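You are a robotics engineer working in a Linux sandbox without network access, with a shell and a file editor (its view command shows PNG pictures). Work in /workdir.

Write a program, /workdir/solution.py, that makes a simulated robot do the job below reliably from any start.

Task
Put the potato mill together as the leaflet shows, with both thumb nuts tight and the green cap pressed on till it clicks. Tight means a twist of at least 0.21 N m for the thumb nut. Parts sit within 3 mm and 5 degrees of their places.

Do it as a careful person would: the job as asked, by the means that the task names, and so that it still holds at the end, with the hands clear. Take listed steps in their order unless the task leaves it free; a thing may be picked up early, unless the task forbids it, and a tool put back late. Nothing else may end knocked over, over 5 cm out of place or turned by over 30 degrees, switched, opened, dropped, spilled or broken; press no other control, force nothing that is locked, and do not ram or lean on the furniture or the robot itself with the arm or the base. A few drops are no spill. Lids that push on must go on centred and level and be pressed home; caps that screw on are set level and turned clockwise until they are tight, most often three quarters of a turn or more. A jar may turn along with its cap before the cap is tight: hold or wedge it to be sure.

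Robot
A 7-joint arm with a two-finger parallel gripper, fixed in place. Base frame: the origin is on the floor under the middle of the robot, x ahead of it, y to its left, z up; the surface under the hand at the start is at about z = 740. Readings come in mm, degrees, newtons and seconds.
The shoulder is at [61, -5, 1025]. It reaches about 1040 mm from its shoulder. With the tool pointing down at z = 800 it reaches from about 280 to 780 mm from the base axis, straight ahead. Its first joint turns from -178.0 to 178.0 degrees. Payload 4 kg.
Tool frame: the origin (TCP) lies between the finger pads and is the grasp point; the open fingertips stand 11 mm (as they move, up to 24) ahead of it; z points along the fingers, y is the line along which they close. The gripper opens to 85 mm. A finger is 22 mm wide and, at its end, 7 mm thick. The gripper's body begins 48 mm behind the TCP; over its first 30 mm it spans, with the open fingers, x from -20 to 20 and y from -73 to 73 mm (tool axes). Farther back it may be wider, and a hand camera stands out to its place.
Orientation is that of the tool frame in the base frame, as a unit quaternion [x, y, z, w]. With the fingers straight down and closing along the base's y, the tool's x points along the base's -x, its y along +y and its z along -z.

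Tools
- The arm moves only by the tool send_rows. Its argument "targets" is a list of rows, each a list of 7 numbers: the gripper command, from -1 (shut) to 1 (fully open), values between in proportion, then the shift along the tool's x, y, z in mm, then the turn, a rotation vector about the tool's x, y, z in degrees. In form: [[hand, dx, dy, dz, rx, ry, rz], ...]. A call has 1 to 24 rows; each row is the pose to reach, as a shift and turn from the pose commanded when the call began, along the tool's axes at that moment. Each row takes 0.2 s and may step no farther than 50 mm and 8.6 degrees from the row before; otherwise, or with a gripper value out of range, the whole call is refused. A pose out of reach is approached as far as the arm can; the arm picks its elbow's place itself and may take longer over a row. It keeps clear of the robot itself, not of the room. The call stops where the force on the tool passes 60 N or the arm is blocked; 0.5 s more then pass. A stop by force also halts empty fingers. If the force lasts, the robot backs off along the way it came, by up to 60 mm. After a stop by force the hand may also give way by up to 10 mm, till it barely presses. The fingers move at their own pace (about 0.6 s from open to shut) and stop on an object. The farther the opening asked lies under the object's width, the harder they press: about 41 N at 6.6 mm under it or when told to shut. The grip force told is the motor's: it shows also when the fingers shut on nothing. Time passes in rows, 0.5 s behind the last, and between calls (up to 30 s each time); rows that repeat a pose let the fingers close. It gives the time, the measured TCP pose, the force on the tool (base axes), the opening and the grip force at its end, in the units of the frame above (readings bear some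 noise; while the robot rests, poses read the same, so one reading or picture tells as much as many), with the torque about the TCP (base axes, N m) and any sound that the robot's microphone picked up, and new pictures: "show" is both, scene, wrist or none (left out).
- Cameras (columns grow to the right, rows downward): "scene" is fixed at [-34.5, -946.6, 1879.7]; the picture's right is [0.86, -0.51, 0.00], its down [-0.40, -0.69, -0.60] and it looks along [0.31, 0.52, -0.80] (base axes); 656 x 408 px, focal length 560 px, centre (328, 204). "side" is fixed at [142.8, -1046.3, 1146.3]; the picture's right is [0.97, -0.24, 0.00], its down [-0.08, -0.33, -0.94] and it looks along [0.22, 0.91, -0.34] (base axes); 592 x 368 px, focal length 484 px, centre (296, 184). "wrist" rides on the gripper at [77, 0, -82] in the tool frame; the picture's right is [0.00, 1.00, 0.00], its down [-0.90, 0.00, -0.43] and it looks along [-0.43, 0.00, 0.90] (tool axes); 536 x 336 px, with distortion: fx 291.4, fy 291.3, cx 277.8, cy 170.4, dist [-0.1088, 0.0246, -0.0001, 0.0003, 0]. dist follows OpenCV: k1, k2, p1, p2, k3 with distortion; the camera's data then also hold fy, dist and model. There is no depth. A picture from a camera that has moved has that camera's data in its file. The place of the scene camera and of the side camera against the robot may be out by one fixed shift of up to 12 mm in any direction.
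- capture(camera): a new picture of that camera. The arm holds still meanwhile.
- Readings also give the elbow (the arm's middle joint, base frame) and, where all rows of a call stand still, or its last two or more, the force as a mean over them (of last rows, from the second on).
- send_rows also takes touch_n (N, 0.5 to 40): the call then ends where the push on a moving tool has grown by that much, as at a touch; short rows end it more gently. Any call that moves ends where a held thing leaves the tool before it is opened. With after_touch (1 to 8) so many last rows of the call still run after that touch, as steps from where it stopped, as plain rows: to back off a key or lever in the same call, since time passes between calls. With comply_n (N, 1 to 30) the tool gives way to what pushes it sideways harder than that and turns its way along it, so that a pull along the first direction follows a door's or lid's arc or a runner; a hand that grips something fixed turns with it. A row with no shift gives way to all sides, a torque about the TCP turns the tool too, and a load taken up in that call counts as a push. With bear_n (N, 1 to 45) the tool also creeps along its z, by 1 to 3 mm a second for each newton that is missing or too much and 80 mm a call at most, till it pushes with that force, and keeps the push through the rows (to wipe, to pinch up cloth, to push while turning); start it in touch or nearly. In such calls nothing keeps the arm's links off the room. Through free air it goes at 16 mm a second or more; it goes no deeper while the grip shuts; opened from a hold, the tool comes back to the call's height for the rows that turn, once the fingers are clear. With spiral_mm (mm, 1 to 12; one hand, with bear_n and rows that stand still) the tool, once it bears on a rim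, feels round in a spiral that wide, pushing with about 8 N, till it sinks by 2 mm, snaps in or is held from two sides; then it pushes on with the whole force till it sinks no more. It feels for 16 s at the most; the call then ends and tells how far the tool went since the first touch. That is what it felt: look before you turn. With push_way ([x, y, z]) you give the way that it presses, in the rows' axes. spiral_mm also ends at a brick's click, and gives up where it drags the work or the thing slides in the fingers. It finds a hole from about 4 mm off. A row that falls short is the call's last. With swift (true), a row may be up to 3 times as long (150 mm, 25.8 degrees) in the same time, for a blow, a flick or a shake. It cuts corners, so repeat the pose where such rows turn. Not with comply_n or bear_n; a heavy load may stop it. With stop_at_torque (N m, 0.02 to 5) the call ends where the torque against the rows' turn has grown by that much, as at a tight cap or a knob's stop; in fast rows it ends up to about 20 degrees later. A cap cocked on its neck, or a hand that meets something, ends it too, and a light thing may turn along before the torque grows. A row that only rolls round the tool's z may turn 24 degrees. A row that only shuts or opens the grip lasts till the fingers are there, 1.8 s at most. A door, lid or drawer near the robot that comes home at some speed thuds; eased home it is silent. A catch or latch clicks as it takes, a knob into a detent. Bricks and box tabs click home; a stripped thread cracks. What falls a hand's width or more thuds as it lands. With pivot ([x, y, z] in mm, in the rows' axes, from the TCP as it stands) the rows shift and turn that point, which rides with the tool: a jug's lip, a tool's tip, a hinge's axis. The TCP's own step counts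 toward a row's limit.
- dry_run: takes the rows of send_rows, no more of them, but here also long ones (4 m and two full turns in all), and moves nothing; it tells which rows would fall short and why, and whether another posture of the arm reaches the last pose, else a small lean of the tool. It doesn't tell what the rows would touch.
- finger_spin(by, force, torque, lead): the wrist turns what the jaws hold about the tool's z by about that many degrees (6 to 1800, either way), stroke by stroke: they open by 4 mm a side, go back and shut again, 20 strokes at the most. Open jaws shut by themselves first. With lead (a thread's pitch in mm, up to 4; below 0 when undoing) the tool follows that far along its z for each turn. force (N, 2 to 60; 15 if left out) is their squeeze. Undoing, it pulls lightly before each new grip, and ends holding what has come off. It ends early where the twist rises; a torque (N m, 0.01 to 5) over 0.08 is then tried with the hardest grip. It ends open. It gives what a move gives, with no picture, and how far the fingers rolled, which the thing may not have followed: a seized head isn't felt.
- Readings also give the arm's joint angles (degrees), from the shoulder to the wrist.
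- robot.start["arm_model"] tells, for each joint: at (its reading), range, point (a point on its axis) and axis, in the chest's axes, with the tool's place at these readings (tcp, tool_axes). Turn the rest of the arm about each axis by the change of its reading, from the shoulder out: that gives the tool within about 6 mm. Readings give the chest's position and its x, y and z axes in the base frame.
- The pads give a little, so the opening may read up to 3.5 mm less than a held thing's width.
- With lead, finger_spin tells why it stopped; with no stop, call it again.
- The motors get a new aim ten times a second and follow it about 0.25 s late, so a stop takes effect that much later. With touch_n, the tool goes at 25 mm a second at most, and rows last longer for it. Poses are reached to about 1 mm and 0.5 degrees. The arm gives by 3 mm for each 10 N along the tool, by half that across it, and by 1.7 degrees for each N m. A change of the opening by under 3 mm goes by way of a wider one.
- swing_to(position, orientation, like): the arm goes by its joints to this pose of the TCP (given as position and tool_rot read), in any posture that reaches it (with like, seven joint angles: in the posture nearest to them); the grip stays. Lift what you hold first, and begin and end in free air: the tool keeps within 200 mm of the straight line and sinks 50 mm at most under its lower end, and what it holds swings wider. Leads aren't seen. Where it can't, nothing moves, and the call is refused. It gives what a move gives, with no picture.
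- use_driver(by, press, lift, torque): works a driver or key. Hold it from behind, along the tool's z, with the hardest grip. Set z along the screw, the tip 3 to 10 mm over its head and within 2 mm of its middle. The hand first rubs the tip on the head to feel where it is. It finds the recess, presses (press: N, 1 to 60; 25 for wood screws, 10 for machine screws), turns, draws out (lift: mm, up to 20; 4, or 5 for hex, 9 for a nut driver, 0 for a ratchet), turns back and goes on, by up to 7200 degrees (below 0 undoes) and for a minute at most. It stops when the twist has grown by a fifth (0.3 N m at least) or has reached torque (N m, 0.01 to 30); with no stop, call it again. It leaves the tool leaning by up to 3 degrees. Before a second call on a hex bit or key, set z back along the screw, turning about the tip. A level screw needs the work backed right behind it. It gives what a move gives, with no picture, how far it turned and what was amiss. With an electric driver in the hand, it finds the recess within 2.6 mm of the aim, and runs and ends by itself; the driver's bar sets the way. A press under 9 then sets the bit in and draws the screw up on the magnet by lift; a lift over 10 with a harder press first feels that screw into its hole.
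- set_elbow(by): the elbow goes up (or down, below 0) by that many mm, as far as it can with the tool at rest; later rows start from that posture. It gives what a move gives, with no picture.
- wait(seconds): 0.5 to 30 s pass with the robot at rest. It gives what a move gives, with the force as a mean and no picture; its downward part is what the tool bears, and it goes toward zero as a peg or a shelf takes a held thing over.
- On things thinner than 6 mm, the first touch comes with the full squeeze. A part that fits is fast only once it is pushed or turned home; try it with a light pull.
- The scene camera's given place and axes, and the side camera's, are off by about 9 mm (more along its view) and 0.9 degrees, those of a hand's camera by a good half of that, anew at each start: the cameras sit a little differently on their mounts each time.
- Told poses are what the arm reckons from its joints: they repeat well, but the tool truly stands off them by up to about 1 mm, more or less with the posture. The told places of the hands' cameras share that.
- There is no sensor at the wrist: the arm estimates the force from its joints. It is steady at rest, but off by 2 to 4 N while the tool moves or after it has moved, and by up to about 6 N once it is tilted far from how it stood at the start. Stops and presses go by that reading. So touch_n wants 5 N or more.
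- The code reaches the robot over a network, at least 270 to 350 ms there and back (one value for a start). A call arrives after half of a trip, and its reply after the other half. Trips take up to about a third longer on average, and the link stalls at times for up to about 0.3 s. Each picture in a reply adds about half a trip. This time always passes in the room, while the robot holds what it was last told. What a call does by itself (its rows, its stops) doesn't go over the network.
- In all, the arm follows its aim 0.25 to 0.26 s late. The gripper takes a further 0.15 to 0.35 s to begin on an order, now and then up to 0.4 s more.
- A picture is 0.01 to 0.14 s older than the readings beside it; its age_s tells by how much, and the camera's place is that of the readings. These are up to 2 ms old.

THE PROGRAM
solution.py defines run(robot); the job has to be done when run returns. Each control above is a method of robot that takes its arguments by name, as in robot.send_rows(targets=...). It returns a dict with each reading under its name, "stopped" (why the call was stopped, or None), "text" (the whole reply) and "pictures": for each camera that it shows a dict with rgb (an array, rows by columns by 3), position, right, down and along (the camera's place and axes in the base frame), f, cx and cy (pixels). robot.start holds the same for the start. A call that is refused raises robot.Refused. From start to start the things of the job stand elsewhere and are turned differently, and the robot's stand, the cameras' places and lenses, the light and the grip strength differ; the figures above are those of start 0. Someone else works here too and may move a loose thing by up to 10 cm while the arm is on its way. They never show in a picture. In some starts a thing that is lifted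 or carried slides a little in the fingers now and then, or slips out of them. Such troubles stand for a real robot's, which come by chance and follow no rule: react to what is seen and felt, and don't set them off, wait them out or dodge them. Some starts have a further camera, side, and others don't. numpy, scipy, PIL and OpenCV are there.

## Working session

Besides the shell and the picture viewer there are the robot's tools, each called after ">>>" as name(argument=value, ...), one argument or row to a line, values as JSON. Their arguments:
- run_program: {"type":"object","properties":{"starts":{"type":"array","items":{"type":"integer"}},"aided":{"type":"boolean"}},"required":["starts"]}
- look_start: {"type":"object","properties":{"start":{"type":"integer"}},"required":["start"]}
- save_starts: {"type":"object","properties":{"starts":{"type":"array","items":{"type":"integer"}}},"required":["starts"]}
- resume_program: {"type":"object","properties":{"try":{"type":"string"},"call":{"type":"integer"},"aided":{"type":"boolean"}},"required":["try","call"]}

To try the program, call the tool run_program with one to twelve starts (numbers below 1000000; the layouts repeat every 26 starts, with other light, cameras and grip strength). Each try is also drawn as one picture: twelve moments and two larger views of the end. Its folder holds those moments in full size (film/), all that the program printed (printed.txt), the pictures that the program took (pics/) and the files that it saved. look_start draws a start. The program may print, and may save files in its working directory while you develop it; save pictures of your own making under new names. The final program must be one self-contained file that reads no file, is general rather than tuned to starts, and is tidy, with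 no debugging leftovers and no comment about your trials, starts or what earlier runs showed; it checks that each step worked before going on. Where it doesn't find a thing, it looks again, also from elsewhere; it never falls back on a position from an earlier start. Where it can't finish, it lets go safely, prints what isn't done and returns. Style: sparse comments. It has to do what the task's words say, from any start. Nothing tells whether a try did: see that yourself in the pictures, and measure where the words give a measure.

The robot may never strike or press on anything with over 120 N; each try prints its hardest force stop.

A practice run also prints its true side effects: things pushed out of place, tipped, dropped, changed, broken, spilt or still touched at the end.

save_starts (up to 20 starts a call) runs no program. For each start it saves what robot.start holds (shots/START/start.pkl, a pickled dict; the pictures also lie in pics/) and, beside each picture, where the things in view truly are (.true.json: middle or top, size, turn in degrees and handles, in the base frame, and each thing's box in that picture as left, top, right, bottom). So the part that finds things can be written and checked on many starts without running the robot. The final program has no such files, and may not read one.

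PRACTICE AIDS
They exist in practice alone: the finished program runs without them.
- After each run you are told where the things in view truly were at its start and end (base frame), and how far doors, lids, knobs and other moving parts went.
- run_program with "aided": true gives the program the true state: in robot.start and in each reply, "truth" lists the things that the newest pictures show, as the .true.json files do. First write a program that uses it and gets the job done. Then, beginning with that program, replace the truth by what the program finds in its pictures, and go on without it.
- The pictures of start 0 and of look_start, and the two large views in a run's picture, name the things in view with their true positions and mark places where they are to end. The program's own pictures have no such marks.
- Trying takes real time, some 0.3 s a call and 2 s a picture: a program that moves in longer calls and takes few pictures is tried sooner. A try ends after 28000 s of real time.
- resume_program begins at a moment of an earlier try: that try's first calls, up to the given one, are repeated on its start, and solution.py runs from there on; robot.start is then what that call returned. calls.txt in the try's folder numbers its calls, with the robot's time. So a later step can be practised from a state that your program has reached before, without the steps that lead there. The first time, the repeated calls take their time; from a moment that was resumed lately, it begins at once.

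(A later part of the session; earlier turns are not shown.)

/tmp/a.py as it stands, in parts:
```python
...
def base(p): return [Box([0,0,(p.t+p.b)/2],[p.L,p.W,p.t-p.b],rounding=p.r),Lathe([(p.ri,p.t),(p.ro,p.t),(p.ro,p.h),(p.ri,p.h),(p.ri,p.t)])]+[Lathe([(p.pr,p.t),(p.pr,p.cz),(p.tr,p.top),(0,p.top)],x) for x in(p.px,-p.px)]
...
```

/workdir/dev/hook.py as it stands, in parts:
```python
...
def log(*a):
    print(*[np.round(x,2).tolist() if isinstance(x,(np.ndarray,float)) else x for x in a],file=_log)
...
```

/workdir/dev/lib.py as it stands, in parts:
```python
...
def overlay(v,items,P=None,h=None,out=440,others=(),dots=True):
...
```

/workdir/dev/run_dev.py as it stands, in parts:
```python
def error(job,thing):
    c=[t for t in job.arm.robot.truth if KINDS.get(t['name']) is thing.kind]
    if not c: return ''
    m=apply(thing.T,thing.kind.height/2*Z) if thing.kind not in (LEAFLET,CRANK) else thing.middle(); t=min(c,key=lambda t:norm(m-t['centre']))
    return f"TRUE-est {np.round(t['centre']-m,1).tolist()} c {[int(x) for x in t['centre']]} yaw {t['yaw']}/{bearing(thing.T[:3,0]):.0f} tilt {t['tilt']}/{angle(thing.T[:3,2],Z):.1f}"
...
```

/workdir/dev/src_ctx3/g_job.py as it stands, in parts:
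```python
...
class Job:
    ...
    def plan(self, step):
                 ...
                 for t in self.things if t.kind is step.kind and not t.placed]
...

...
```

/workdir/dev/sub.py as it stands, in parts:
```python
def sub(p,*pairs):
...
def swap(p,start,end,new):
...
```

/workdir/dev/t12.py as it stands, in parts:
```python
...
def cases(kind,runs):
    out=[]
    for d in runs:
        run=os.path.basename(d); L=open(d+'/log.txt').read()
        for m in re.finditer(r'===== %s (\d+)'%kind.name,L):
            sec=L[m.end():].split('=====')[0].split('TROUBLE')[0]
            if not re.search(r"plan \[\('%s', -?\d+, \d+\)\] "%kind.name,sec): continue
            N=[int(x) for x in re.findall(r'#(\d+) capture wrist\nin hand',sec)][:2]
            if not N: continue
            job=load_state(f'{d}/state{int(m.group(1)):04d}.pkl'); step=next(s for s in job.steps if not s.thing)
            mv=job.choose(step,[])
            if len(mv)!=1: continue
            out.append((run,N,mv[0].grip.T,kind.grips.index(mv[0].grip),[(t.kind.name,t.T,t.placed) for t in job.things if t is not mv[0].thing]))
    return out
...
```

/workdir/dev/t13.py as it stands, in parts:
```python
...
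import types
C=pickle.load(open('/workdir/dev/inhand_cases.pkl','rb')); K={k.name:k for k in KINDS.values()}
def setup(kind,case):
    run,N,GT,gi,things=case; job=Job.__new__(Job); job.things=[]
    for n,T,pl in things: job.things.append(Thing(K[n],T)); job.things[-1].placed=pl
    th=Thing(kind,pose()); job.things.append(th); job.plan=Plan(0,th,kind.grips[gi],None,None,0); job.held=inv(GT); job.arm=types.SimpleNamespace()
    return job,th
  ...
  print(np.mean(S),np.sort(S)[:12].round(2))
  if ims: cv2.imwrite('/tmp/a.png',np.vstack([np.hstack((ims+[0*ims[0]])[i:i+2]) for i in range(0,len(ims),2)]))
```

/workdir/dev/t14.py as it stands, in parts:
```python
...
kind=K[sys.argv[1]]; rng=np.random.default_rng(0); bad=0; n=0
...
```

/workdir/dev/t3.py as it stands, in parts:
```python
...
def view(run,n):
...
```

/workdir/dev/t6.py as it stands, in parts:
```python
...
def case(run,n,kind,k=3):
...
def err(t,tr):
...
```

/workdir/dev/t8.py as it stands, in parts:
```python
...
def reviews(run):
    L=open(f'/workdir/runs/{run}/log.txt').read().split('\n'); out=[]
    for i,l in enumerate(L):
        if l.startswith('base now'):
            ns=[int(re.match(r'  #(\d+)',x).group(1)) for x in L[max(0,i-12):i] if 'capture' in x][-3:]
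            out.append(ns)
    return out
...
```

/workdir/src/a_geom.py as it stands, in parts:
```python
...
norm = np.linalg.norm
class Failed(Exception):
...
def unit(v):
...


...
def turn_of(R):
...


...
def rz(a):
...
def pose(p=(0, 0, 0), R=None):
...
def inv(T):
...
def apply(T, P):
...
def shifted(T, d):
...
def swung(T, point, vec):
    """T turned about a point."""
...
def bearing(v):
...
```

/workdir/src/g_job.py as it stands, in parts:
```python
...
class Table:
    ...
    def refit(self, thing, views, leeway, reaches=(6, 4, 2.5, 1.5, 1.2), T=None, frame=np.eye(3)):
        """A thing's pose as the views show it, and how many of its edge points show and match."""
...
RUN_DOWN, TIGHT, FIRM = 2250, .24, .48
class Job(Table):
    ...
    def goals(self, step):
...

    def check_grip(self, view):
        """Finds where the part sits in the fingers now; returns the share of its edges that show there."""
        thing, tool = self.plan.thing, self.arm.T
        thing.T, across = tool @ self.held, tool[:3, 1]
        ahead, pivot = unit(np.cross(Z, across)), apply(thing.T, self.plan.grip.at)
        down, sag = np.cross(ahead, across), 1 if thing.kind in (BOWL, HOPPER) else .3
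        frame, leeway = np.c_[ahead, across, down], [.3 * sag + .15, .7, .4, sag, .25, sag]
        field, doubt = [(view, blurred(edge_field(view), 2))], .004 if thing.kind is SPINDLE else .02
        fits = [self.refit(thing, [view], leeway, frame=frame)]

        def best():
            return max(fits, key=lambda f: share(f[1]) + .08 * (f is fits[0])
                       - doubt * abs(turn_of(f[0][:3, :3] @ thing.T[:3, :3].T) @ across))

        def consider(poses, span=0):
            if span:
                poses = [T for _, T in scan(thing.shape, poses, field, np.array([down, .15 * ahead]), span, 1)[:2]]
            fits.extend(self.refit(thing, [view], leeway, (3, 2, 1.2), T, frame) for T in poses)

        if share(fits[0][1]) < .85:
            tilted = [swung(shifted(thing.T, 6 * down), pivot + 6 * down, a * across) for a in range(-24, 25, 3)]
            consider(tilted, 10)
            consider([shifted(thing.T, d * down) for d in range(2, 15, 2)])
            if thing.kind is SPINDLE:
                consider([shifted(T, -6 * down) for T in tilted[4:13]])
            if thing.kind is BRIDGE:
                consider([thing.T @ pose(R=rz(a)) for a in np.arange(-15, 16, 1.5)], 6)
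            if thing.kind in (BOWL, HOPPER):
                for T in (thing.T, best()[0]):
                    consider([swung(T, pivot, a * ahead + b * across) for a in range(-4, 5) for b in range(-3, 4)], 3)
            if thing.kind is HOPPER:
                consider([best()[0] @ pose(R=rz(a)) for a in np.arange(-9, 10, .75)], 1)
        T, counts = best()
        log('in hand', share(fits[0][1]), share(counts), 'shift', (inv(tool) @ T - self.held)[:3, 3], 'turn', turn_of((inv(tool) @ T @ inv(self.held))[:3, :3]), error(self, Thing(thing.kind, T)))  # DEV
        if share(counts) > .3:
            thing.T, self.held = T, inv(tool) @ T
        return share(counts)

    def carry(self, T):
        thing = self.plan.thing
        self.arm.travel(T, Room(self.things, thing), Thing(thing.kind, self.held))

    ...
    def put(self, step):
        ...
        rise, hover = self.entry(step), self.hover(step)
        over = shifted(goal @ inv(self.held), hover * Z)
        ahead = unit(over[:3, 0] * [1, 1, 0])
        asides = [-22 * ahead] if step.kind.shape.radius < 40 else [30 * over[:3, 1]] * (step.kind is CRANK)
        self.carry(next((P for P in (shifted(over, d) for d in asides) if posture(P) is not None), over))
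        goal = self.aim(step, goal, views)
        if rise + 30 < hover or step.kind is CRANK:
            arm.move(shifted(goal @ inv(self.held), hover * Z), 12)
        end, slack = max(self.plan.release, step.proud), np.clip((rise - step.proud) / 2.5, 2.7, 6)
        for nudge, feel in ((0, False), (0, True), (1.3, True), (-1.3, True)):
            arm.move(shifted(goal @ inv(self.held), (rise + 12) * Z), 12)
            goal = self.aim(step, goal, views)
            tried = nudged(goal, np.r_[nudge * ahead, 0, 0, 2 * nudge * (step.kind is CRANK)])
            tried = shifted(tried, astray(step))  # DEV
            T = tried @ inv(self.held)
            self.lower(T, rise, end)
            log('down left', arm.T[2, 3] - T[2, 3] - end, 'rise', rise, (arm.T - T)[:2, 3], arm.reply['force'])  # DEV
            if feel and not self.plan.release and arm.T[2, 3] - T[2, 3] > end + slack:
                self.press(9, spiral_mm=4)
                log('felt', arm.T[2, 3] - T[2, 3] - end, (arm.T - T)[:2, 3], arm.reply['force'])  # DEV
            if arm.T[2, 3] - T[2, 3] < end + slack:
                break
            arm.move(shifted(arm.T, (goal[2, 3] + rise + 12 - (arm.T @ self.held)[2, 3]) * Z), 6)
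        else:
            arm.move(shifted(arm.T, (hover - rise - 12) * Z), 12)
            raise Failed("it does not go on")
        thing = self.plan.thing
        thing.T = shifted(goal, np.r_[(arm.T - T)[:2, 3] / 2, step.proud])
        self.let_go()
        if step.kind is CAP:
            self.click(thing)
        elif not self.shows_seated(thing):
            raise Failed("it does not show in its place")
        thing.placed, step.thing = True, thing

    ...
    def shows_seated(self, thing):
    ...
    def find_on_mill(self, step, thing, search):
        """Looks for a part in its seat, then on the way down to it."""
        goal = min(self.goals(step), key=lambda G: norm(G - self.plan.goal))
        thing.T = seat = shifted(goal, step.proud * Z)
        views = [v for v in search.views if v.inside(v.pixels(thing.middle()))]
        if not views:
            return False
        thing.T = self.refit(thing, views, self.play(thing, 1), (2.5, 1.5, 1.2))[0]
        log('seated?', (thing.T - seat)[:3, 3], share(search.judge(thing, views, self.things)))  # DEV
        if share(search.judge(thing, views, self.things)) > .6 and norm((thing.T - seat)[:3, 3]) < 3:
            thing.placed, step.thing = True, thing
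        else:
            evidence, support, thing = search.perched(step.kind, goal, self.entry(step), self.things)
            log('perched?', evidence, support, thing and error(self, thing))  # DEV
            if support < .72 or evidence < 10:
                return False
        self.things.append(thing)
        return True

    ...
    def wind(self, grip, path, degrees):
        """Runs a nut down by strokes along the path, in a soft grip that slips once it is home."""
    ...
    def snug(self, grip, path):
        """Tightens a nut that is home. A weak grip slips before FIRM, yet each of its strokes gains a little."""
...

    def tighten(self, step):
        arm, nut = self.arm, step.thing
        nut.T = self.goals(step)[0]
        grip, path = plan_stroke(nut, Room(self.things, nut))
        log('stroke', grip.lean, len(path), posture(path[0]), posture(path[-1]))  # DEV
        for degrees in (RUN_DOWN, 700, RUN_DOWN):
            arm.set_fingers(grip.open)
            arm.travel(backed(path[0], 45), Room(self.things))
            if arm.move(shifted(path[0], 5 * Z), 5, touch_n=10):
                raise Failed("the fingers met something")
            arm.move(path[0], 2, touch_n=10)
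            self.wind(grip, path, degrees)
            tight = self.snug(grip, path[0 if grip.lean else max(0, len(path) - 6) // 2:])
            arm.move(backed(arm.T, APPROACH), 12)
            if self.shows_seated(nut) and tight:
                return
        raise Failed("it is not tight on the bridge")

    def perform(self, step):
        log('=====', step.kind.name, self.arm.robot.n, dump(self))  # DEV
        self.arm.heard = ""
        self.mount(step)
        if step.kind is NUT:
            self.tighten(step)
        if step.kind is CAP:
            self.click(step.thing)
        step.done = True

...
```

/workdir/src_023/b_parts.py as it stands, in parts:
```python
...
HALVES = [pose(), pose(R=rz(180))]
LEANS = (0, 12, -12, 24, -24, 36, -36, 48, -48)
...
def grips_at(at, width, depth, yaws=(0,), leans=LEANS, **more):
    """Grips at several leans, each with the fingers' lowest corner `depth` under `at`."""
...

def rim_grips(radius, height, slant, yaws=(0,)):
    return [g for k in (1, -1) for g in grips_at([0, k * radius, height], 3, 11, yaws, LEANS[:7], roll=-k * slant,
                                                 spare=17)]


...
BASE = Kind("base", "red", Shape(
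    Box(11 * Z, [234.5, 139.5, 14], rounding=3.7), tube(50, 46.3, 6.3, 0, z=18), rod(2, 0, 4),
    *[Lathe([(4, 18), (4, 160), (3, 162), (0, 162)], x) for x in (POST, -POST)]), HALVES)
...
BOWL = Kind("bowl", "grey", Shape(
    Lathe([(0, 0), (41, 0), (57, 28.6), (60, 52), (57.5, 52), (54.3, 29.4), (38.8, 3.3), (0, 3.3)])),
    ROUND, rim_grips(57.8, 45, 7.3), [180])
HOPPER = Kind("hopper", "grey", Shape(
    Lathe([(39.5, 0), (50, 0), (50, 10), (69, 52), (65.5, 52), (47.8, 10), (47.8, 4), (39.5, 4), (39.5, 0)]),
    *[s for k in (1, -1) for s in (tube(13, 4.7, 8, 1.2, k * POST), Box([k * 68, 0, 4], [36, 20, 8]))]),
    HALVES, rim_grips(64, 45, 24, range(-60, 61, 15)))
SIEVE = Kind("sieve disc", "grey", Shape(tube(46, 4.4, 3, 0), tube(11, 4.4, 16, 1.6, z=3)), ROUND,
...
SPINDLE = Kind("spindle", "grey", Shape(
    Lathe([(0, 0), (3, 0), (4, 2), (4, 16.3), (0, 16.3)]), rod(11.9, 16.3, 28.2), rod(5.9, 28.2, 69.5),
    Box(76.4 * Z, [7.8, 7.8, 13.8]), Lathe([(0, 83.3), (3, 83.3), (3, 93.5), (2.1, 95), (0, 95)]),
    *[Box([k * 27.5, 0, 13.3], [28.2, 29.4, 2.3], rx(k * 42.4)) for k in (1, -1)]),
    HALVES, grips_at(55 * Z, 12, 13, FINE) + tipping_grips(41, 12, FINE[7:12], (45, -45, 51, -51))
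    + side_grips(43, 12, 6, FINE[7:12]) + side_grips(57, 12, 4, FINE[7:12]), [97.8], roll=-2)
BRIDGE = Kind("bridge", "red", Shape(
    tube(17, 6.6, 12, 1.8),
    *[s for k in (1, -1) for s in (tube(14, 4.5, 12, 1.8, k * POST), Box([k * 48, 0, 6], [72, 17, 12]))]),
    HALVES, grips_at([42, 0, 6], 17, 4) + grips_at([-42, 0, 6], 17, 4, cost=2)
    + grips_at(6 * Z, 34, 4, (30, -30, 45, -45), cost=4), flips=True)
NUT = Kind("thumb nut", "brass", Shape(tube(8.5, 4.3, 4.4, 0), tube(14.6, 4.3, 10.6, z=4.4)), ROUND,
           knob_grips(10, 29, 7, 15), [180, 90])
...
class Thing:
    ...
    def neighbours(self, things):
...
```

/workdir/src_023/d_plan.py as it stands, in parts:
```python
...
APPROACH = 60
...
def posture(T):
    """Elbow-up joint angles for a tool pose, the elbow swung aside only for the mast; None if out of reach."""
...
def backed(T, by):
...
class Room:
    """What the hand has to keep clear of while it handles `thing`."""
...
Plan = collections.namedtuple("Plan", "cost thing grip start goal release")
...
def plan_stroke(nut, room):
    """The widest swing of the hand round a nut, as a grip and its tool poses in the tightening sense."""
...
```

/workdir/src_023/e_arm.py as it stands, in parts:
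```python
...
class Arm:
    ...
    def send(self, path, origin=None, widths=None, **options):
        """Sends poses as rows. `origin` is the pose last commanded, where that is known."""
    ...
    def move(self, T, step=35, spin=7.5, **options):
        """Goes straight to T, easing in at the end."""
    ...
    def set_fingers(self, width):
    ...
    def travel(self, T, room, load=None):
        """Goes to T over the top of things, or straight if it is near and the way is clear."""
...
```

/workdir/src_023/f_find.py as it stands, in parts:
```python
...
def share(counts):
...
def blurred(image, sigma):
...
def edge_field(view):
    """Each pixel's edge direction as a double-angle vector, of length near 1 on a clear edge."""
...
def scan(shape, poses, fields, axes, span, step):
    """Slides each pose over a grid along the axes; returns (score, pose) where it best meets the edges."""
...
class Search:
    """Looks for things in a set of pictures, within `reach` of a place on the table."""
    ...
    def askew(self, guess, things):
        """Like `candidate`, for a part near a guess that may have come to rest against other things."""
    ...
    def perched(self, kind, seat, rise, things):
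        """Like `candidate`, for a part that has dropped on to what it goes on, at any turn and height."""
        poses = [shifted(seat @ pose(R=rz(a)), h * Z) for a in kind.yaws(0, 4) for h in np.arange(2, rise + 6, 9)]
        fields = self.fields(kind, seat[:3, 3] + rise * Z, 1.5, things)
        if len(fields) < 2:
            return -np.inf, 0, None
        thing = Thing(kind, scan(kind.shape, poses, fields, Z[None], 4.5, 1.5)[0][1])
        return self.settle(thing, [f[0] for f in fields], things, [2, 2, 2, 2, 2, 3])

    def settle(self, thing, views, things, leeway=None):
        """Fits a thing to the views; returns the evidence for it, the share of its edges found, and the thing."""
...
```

```bash
cd /workdir; export OMP_NUM_THREADS=1 OPENBLAS_NUM_THREADS=1; cat > /tmp/e.py <<'E'
import sys; sys.path.insert(0,'/workdir/dev')
from sub import *
sub('/workdir/src/b_parts.py',('''def rim_grips(radius, height, slant, yaws=(0,)):
    return [g for k in (1, -1) for g in grips_at([0, k * radius, height], 3, 11, yaws, LEANS[:7], roll=-k * slant,
                                                 spare=17)]''','''def rim_grips(radius, height, slant, yaws=(0,), cost=0):
    return [g for k in (1, -1) for g in grips_at([0, k * radius, height], 3, 11, k * np.array(yaws), LEANS[:7],
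                                                 roll=-k * slant, cost=cost, spare=17)]'''),
('''    HALVES, rim_grips(64, 45, 24, range(-60, 61, 15)))''','''    HALVES, rim_grips(64, 45, 24, (45, 60))  # These keep an ear in the camera's view.
    + rim_grips(64, 45, 24, (-30, 30), 1.5) + rim_grips(64, 45, 24, (-60, -45, -15, 0, 15), 4))'''))
swap('/workdir/src/g_job.py','    def check_grip','    def carry','''    def check_grip(self, view):
        """Finds where the part sits in the fingers now; returns the share of its edges that show there."""
        thing, tool = self.plan.thing, self.arm.T
        thing.T, across = tool @ self.held, tool[:3, 1]
        ahead, pivot = unit(np.cross(Z, across)), apply(thing.T, self.plan.grip.at)
        down, sag = np.cross(ahead, across), 1 if thing.kind in (BOWL, HOPPER) else .3
        frame, leeway = np.c_[ahead, across, down], [.3 * sag + .15, .7, .4, sag, .25, sag]
        field, doubt = [(view, blurred(edge_field(view), 2))], .004 if thing.kind is SPINDLE else .02
        fits = [self.refit(thing, [view], leeway, frame=frame)]

        def best():
            return max(fits, key=lambda f: share(f[1]) + .08 * (f is fits[0] and sag < 1)
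                       - doubt * abs(turn_of(f[0][:3, :3] @ thing.T[:3, :3].T) @ across))

        def consider(poses, span=0):
            if span:
                poses = [T for _, T in scan(thing.shape, poses, field, np.array([down, .15 * ahead]), span, 1)[:2]]
            fits.extend(self.refit(thing, [view], leeway, (3, 2, 1.2), T, frame) for T in poses)

        if share(fits[0][1]) < .85:
            tilted = [swung(thing.T, pivot, a * across) for a in range(-24, 25, 3)]
            consider([shifted(T, 6 * down) for T in tilted], 10)
            consider([shifted(thing.T, d * down) for d in range(2, 15, 2)])
            if thing.kind is SPINDLE:
                consider(tilted[4:13])
            if thing.kind is BRIDGE:
                consider([thing.T @ pose(R=rz(a)) for a in np.arange(-15, 16, 1.5)], 6)
            if thing.kind in (BOWL, HOPPER):
                consider([swung(T, pivot, a * ahead) for T in tilted for a in (-3, -1.5, 1.5, 3)], 5)
                for T in (thing.T, best()[0]):
                    consider([swung(T, pivot, a * ahead + b * across) for a in range(-3, 4) for b in range(-2, 3)], 3)
        if thing.kind is HOPPER:
            consider([best()[0] @ pose(R=rz(a)) for a in np.arange(-9, 10, .75)], 1)
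        T, counts = best()
        log('in hand', share(fits[0][1]), share(counts), 'shift', (inv(tool) @ T - self.held)[:3, 3], 'turn', turn_of((inv(tool) @ T @ inv(self.held))[:3, :3]), error(self, Thing(thing.kind, T)))  # DEV
        if share(counts) > .3:
            thing.T, self.held = T, inv(tool) @ T
        return share(counts)

''')
sub('/workdir/dev/t13.py',("job.plan=Plan(0,th,kind.grips[gi],None,None,0)","job.plan=Plan(0,th,min(kind.grips,key=lambda g:norm(g.T-GT)),None,None,0)"))
E
python /tmp/e.py; cd dev; (python t13.py hopper | cut -c1-130 > /tmp/o1; python t13.py bowl > /tmp/o3) & python t14.py hopper; wait; cat /tmp/o1; tail -1 /tmp/o3
```

```text
013_start14 [ 4.3  0.  -2.4 -0.3] 0.74 0.74 4.6
023_start39 [ 3.6 -0.  -3.7  1.5] 0.72 0.7 8.9
023_start39 [ 0.  -0.4  4.8 -1.7] 0.72 0.68 8.7
3 87
013_start10  | 0.87 [-2.2, 2.9, -0.1] (-0.6, 2.0, 1.9) 1.5s | 0.85 [-1.8, 2.1, 0.3] (0.1, 1.0, 1.5) 1.5s
013_start14  | 0.74 [-0.4, 1.7, 0.1] (-0.3, 2.0, 1.9) 1.5s | 0.74 [-0.3, 1.3, 0.7] (-0.2, 0.0, 0.3) 1.5s
013_start2  | 0.87 [1.2, -1.1, 0.1] (0.3, 1.0, 1.1) 0.3s | 0.86 [1.1, -1.2, 0.2] (0.2, 1.0, 0.4) 0.2s
013_start23  | 0.82 [-1.4, -1.5, 1.0] (0.3, 1.0, 0.6) 1.5s | 0.85 [-2.0, -1.0, 1.1] (0.1, 0.0, 0.4) 1.6s
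013_start24  | 0.86 [1.1, 0.8, 0.1] (-0.5, 1.0, 0.7) 1.5s | 0.85 [1.1, 0.7, 0.3] (-0.1, 1.0, 0.5) 1.6s
013_start4  | 0.79 [0.9, -0.9, 0.5] (-0.0, 1.0, 0.5) 1.7s | 0.81 [0.5, -1.2, 0.1] (-0.6, 0.0, 0.3) 1.7s
013_start8  | 0.88 [0.9, 0.3, -0.4] (-0.3, 1.0, 0.7) 0.3s | 0.89 [1.3, -0.3, 0.3] (-0.3, 0.0, 0.1) 0.3s
018_start10  | 0.89 [-0.6, 1.6, 0.1] (-0.1, 2.0, 2.0) 1.6s | 0.88 [-0.2, 1.2, 0.2] (0.4, 1.0, 0.9) 0.3s
018_start11  | 0.84 [1.6, 0.0, -0.1] (0.1, 1.0, 0.9) 1.5s | 0.85 [1.8, 0.8, -0.4] (0.1, 0.0, 0.3) 1.6s
018_start17  | 0.87 [-2.4, 0.4, 0.6] (0.0, 1.0, 1.4) 1.6s | 0.86 [-1.8, 1.1, 0.3] (-0.6, 0.0, 0.0) 0.3s
018_start18  | 0.79 [-1.0, -0.7, -0.5] (0.2, 1.0, 1.3) 1.6s | 0.79 [-0.6, -0.0, -0.7] (-0.3, 1.0, 1.1) 1.6s
018_start19  | 0.79 [0.6, 1.4, 0.6] (-0.5, 1.0, 0.8) 1.6s | 0.78 [0.3, 1.6, 0.3] (-0.5, 0.0, 0.2) 1.6s
018_start2  | 0.86 [1.5, -1.5, -0.2] (0.2, 1.0, 0.8) 0.3s | 0.87 [1.5, -1.0, 0.4] (0.2, 0.0, 0.3) 0.3s
018_start21  | 0.86 [-0.5, -0.5, -0.2] (0.2, 0.0, 0.2) 1.6s | 0.86 [-0.2, -1.3, 0.1] (-0.3, 0.0, 0.1) 0.3s
018_start22  | 0.87 [-1.1, 0.5, -0.1] (-0.3, 0.0, 0.6) 0.3s | 0.87 [-0.5, 1.0, -0.5] (-0.1, 0.0, 0.4) 0.2s
018_start3  | 0.77 [0.3, 1.7, 0.8] (0.4, 2.0, 1.9) 1.5s | 0.76 [-0.1, 3.3, 0.6] (0.1, 1.0, 0.8) 1.6s
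018_start5  | 0.86 [-0.6, 0.8, -0.2] (0.2, 1.0, 1.2) 0.3s | 0.83 [-0.8, 0.1, -0.1] (0.1, 0.0, 0.0) 1.5s
018_start9  | 0.91 [0.2, 1.5, 0.1] (0.0, 1.0, 0.9) 0.3s | 0.91 [0.8, 1.2, 0.7] (0.0, 0.0, 0.5) 0.3s
023_start26  | 0.84 [0.8, 1.9, 0.3] (-0.3, 1.0, 0.7) 1.7s | 0.86 [0.7, 1.4, 0.2] (-0.2, 0.0, 0.5) 1.7s
023_start27  | 0.86 [-1.2, -1.5, 0.5] (-0.0, 1.0, 1.1) 1.6s | 0.84 [-1.3, -2.5, -0.1] (-0.5, 0.0, 0.3) 1.6s
023_start30  | 0.87 [-2.0, 0.9, 0.8] (-0.5, 1.0, 0.7) 1.7s | 0.85 [-1.4, 0.2, 0.7] (0.1, 1.0, 1.1) 0.3s
023_start31  | 0.84 [-1.3, 1.3, -0.2] (0.2, 2.0, 1.8) 1.6s | 0.83 [-1.0, 0.9, 0.5] (0.3, 0.0, 0.1) 1.6s
023_start32  | 0.90 [-1.9, 1.9, 0.9] (0.0, 1.0, 0.8) 0.3s | 0.92 [-1.1, 2.0, 0.9] (-0.4, 0.0, 0.5) 0.3s
023_start33  | 0.86 [-1.8, 1.1, 0.9] (0.2, 0.0, 0.1) 1.6s | 0.88 [-1.8, 1.3, 0.1] (0.2, 0.0, 0.1) 0.3s
023_start34  | 0.85 [-1.8, 1.8, -0.1] (-0.3, 2.0, 2.1) 1.6s | 0.86 [-2.2, 1.9, -0.4] (-0.3, 2.0, 2.1) 1.6s
023_start37  | 0.85 [-2.1, 0.6, 0.1] (0.7, 2.0, 2.1) 1.5s | 0.88 [-1.8, 0.3, 0.6] (0.2, 1.0, 0.5) 0.3s
023_start39  | 0.72 [-1.9, -1.5, -0.6] (-0.4, 1.0, 0.9) 1.4s | 0.75 [-1.9, -2.0, -0.5] (1.9, 0.0, 0.5) 1.4s
023_start41  | 0.80 [-1.0, 0.7, 1.4] (-0.3, 3.0, 3.2) 1.5s | 0.79 [-0.9, 0.2, 1.7] (-0.2, 3.0, 3.3) 1.5s
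023_start42  | 0.86 [-1.0, -0.1, 0.4] (-0.1, 2.0, 1.4) 1.5s | 0.87 [-0.9, 0.3, 0.3] (-0.2, 1.0, 0.6) 0.2s
0.8423043401869541 [0.72 0.74 0.74 0.75 0.76 0.77 0.78 0.79 0.79 0.79 0.79 0.79]
0.6218225721362498 [0.45 0.51 0.53 0.54 0.54 0.56 0.56 0.56 0.56 0.56 0.57 0.58]
```

```bash
cd /workdir; for s in 26 32 42 44; do grep -B4 -A2 'REFUSED' runs/023_start$s/log.txt | tail -8 | cut -c1-230; grep '^stroke' runs/023_start$s/log.txt | cut -c1-200; done; grep -h '^stroke' runs/023_start{27,31,34,37,39,41}/log.txt | cut -c1-30
```

```text
  #327 send_rows {'n': 1, 'to': [-1.0, 0.0, 0.0, 0.0, 0.0, 0.0, 0.0]} t 781.9 p [447.7, -259.5, 917.2] F [3, -2, 0] w 29.7 q [-68, 41, -57, 93, 36, 66, 54]  
  #328 send_rows {'stop_at_torque': 0.48, 'n': 22, 'to': [-1.0, 0.0, 0.0, 0.0, 0.0, 0.0, 88.0]} t 785.4 p [448.4, -259.2, 916.8] F [1, 2, 1] w 29.2 q [-65, 38, -51, 93, 32, 64, 37] stopped in row 6: the torque grew by the amount a
wrench 0.48 stopped in row 6: the torque g -0.02 34.6
  #329 send_rows {'n': 1, 'to': [0.0, 0.0, 0.0, 0.0, 0.0, 0.0, 0.0]} t 786.8 p [448.4, -259.2, 916.8] F [1, 1, 1] w 43.5 q [-65, 38, -51, 93, 32, 64, 37]  
  #330 send_rows REFUSED row 1 steps farther than a row can; nothing moved
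FAILED a move was refused: row 1 steps farther than a row can; nothing moved 330 787
  #331 send_rows {'n': 8, 'to': [0.0, 0.6, 0.7, -134.4, 0.0, 0.0, 0.0]} t 789.7 p [448.0, -259.0, 1051.7] F [0, 0, 0] w 43.5 q [-66, 31, -55, 77, 25, 84, 44]  
stroke 0.0 12 [-11.0, 18.48, 0.0, 110.98, 0.29, 50.23, 85.98] [-11.0, 18.48, 0.0, 110.98, 0.29, 50.23, -90.02]
stroke 0.0 12 [-33.89, 28.49, 0.0, 94.27, -0.01, 56.95, 85.09] [-33.89, 28.49, 0.0, 94.27, -0.01, 56.95, -90.91]
  #280 send_rows {'n': 1, 'to': [-1.0, 0.0, 0.0, 0.0, 0.0, 0.0, 0.0]} t 625.0 p [-45.5, 482.1, 917.3] F [2, 1, 2] w 29.7 q [67, 50, -68, 87, 47, 76, 59]  
  #281 send_rows {'stop_at_torque': 0.48, 'n': 22, 'to': [-1.0, 0.0, 0.0, 0.0, 0.0, -0.0, 88.0]} t 627.4 p [-46.0, 481.7, 917.2] F [1, 0, 3] w 29.1 q [68, 48, -64, 87, 44, 73, 44] stopped in row 7: the torque grew by the amount as
wrench 0.48 stopped in row 7: the torque g -0.12 39.0
  #282 send_rows {'n': 1, 'to': [0.0, 0.0, 0.0, 0.0, 0.0, 0.0, 0.0]} t 628.9 p [-45.7, 482.0, 917.3] F [1, 1, 2] w 43.2 q [68, 48, -64, 87, 44, 73, 44]  
  #283 send_rows REFUSED row 1 steps farther than a row can; nothing moved
FAILED a move was refused: row 1 steps farther than a row can; nothing moved 283 629
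  #284 send_rows {'n': 8, 'to': [0.0, 1.1, -0.3, -134.3, 0.0, 0.0, 0.0]} t 631.6 p [-45.7, 482.1, 1051.8] F [1, 1, 0] w 43.2 q [69, 41, -69, 71, 37, 92, 51]  
stroke 0.0 12 [95.0, 32.05, -11.55, 88.47, 7.05, 60.25, 91.15] [95.0, 32.05, -11.55, 88.47, 7.05, 60.25, -84.85]
--
  #398 send_rows {'n': 1, 'to': [-1.0, 0.0, 0.0, 0.0, 0.0, 0.0, 0.0]} t 965.5 p [21.2, 544.5, 917.8] F [5, 0, 0] w 29.4 q [67, 51, -58, 75, 42, 77, 56]  
  #399 send_rows {'stop_at_torque': 0.48, 'n': 22, 'to': [-1.0, 0.0, 0.0, 0.0, -0.0, -0.0, 88.0]} t 967.2 p [21.0, 544.6, 917.8] F [2, 0, 2] w 29.1 q [68, 50, -55, 75, 40, 75, 46] stopped in row 4: the torque grew by the amount as
wrench 0.48 stopped in row 4: the torque g 0.12 23.6
  #400 send_rows {'n': 1, 'to': [0.0, 0.0, 0.0, 0.0, 0.0, 0.0, 0.0]} t 969.4 p [22.4, 544.7, 917.4] F [2, 1, 0] w 43.2 q [67, 50, -55, 75, 40, 75, 46]  
  #401 send_rows REFUSED row 1 steps farther than a row can; nothing moved
FAILED a move was refused: row 1 steps farther than a row can; nothing moved 401 969
  #402 send_rows {'n': 8, 'to': [0.0, 0.3, 0.2, -133.7, 0.0, 0.0, 0.0]} t 972.1 p [21.8, 544.7, 1051.2] F [3, 3, -2] w 43.2 q [70, 43, -57, 58, 35, 94, 53]  
stroke 0.0 12 [74.56, 39.96, 0.0, 72.89, 0.0, 67.07, 88.57] [74.56, 39.96, 0.0, 72.89, 0.0, 67.07, -87.43]
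stroke 0.0 12 [93.94, 38.08, 0.0, 76.48, 0.01, 65.52, 85.11] [93.94, 38.08, 0.0, 76.48, 0.01, 65.52, -90.89]
--
  #322 send_rows {'n': 1, 'to': [-1.0, 0.0, 0.0, 0.0, 0.0, 0.0, 0.0]} t 744.6 p [46.6, 483.5, 917.2] F [1, 0, -1] w 29.7 q [55, 50, -71, 89, 49, 76, 51]  
  #323 send_rows {'stop_at_torque': 0.48, 'n': 22, 'to': [-1.0, 0.0, 0.0, 0.0, 0.0, 0.0, 88.0]} t 746.8 p [46.3, 483.3, 917.1] F [-1, 1, -1] w 29.2 q [56, 48, -66, 89, 45, 73, 35] stopped in row 6: the torque grew by the amount as
wrench 0.48 stopped in row 6: the torque g 0.18 36.2
  #324 send_rows {'n': 1, 'to': [0.0, 0.0, 0.0, 0.0, 0.0, 0.0, 0.0]} t 748.2 p [46.3, 483.3, 917.1] F [-1, 2, -1] w 43.2 q [56, 48, -66, 89, 45, 73, 35]  
  #325 send_rows REFUSED row 1 steps farther than a row can; nothing moved
FAILED a move was refused: row 1 steps farther than a row can; nothing moved 325 748
  #326 send_rows {'n': 8, 'to': [0.0, 0.3, 0.5, -133.9, 0.0, 0.0, 0.0]} t 751.1 p [45.8, 482.9, 1050.8] F [-2, 1, -2] w 43.2 q [56, 40, -71, 73, 38, 91, 42]  
stroke 0.0 12 [91.74, 30.65, 0.0, 90.24, 0.13, 59.06, 91.25] [91.74, 30.65, 0.0, 90.24, 0.13, 59.06, -84.75]
stroke 0.0 12 [95.0, 35.43, -8
stroke 0.0 12 [79.39, 27.41, 0
stroke 0.0 12 [72.01, 41.64, 0
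stroke 0.0 12 [91.05, 38.78, 0
stroke 0.0 12 [68.48, 43.33, -
stroke 0.0 12 [87.16, 37.55, 0
stroke 0.0 12 [-11.19, 16.24, 
stroke 0.0 12 [-36.1, 25.17, 0
stroke 0.0 12 [77.44, 45.31, 0
stroke 0.0 12 [95.0, 43.7, -1.
stroke 0.0 12 [78.44, 53.74, 0
stroke 0.0 12 [73.96, 28.77, 0
```

```bash
cd /workdir; export OMP_NUM_THREADS=1 OPENBLAS_NUM_THREADS=1; cat > /tmp/e.py <<'E'
import sys; sys.path.insert(0,'/workdir/dev')
from sub import *
swap('/workdir/src/g_job.py','    def tighten','    def perform','''    def drive(self, grip, path, degrees):
        """Comes down on a nut, runs it home and tightens it; returns whether it took the torque."""
        arm, middle = self.arm, 0 if grip.lean else max(0, len(path) - 6) // 2
        if arm.move(shifted(path[0], 5 * Z), 5, touch_n=10):
            return False
        arm.move(path[0], 2, touch_n=10)
        self.wind(grip, path, degrees)
        arm.send(path[:middle + 1], path[0])
        return self.snug(grip, path[middle:])

    def tighten(self, step):
        arm, nut = self.arm, step.thing
        nut.T = self.goals(step)[0]
        grip, path = plan_stroke(nut, Room(self.things, nut))
        log('stroke', grip.lean, len(path), posture(path[0]), posture(path[-1]))  # DEV
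        for degrees in (RUN_DOWN, 700, RUN_DOWN, 700):
            arm.set_fingers(grip.open)
            arm.travel(backed(path[0], 45), Room(self.things))
            try:
                tight = self.drive(grip, path, degrees)
            except Failed as why:
                print(f"{NUT.name}: {why}")
                log('TROUBLE', why)  # DEV
                tight = False
                arm.set_fingers(grip.open)
            arm.move(backed(arm.T, APPROACH), 12)
            if self.shows_seated(nut) and tight:
                return
        raise Failed("it is not tight on the bridge")

''')
sub('/workdir/src/g_job.py',
("np.clip((rise - step.proud) / 2.5, 2.7, 6)","np.clip((rise - step.proud) / 2.5, 2.7, 4.5)"),
("""            if feel and not self.plan.release and arm.T[2, 3] - T[2, 3] > end + slack:
""","""            if feel and one_hole and arm.T[2, 3] - T[2, 3] > end + slack:
"""),
("""        for nudge, feel in (""","""        one_hole = step.kind not in (HOPPER, BRIDGE) and not self.plan.release
        for nudge, feel in ("""),
)
sub('/workdir/src/f_find.py',
('''        return self.settle(thing, [f[0] for f in fields], things, [2, 2, 2, 2, 2, 3])
''','''        level = self.settle(thing, [f[0] for f in fields], things, [2, 2, 2, 2, 2, 3])
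        return max(level, self.askew(Thing(kind, shifted(seat, 4 * Z)), things), key=lambda f: f[0])
'''))
E
python /tmp/e.py; cd dev; cat > /tmp/t.py <<'E'
import sys; sys.path.insert(0,'/workdir/dev')
from t11 import *
for run in ('023_start30','023_start33'):
    L=open(f'/workdir/runs/{run}/log.txt').read(); a=L.index('does not show in its place'); N=[int(x) for x in re.findall(r'#(\d+) capture',L[a:])][:3]
    V,tr,things=case(run,N[0],HOPPER); base=[t for t in things if t.kind is BASE][0]; S=Search(V,base.middle(),260); t0=time.time()
    e,s,t=S.perched(HOPPER,base.T@pose(78*Z),84,things); print(run,e,s,err(t,tr),bearing(t.T[:3,0]),tr[0]['yaw'],time.time()-t0)
    for h in (0,8):
      g=Thing(HOPPER,base.T@pose((78+h)*Z))
      for i in range(2):
        e,s,g=S.askew(g,things); print('   ',h,e,s,err(g,tr),bearing(g.T[:3,0]))
    ims=[overlay(v,[(HOPPER.shape,t.T)],t.middle(),110,400,others=t.neighbours(things)) for v in V]; cv2.imwrite(f'/tmp/{run}.png',np.hstack(ims))
cv2.imwrite('/tmp/a.png',np.vstack([cv2.imread(f'/tmp/023_start{s}.png') for s in (30,33)]))
E
python /tmp/t.py
```

```text
023_start30 88.10249999999999 0.7761581920903955 ([-0.0, 1.0, 1.0], 9, 9) 135.98582343667573 136.0 6.683733701705933
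    0 88.95249999999999 0.7799246704331451 ([-0.0, 1.0, 1.0], 9, 9) 135.98557800514058
    0 87.6775 0.7742749529190207 ([-0.0, 1.0, 1.0], 9, 9) 135.98452485528657
    8 88.10249999999999 0.7761581920903955 ([-0.0, 1.0, 1.0], 9, 9) 135.98475208900578
    8 88.10249999999999 0.7761581920903955 ([-0.0, 1.0, 1.0], 9, 9) 135.98908557206965
023_start33 147.99916666666667 0.8300169204737733 ([-2.0, -1.0, 1.0], 9, 9) 140.6316961082722 -39.0 7.208423376083374
    0 146.86583333333334 0.8266328257191202 ([-2.0, -1.0, 1.0], 9, 9) 140.63035466487233
    0 146.86583333333334 0.8266328257191202 ([-2.0, -1.0, 1.0], 9, 9) 140.62700103801205
    8 147.71583333333334 0.8291708967851099 ([-2.0, -1.0, 1.0], 9, 9) 140.6310707564334
    8 147.71583333333334 0.8291708967851099 ([-2.0, -1.0, 1.0], 9, 9) 140.62692410095343
```

View /tmp/a.png

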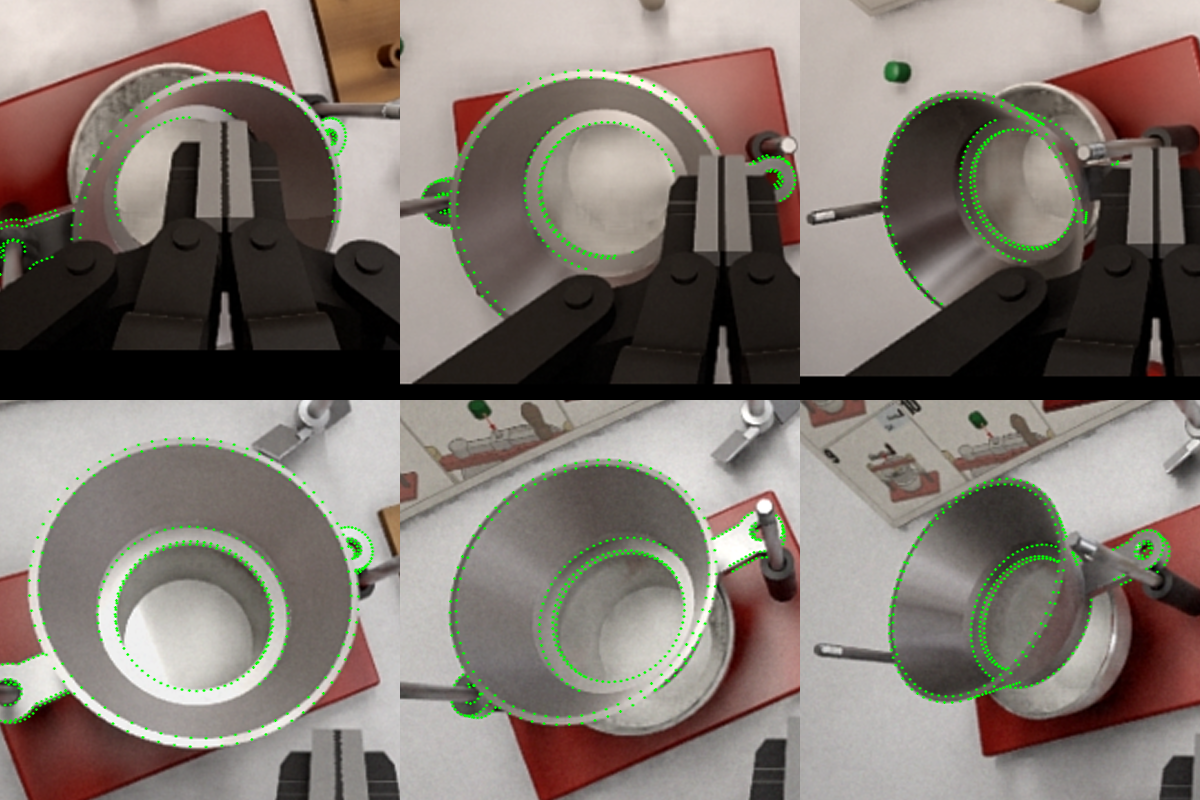

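```bash
cd /workdir; python - <<'E'
import sys; sys.path.insert(0,'/workdir/dev')
from sub import *
sub('/workdir/src/g_job.py',("if support < .72 or evidence < 10:","if evidence < 10 or support < .72 - min(.07, evidence / 1000):"))
E
./build.sh dev/hook.py dev/world.py dev/run_dev.py
```

```text
1819 solution.py
```

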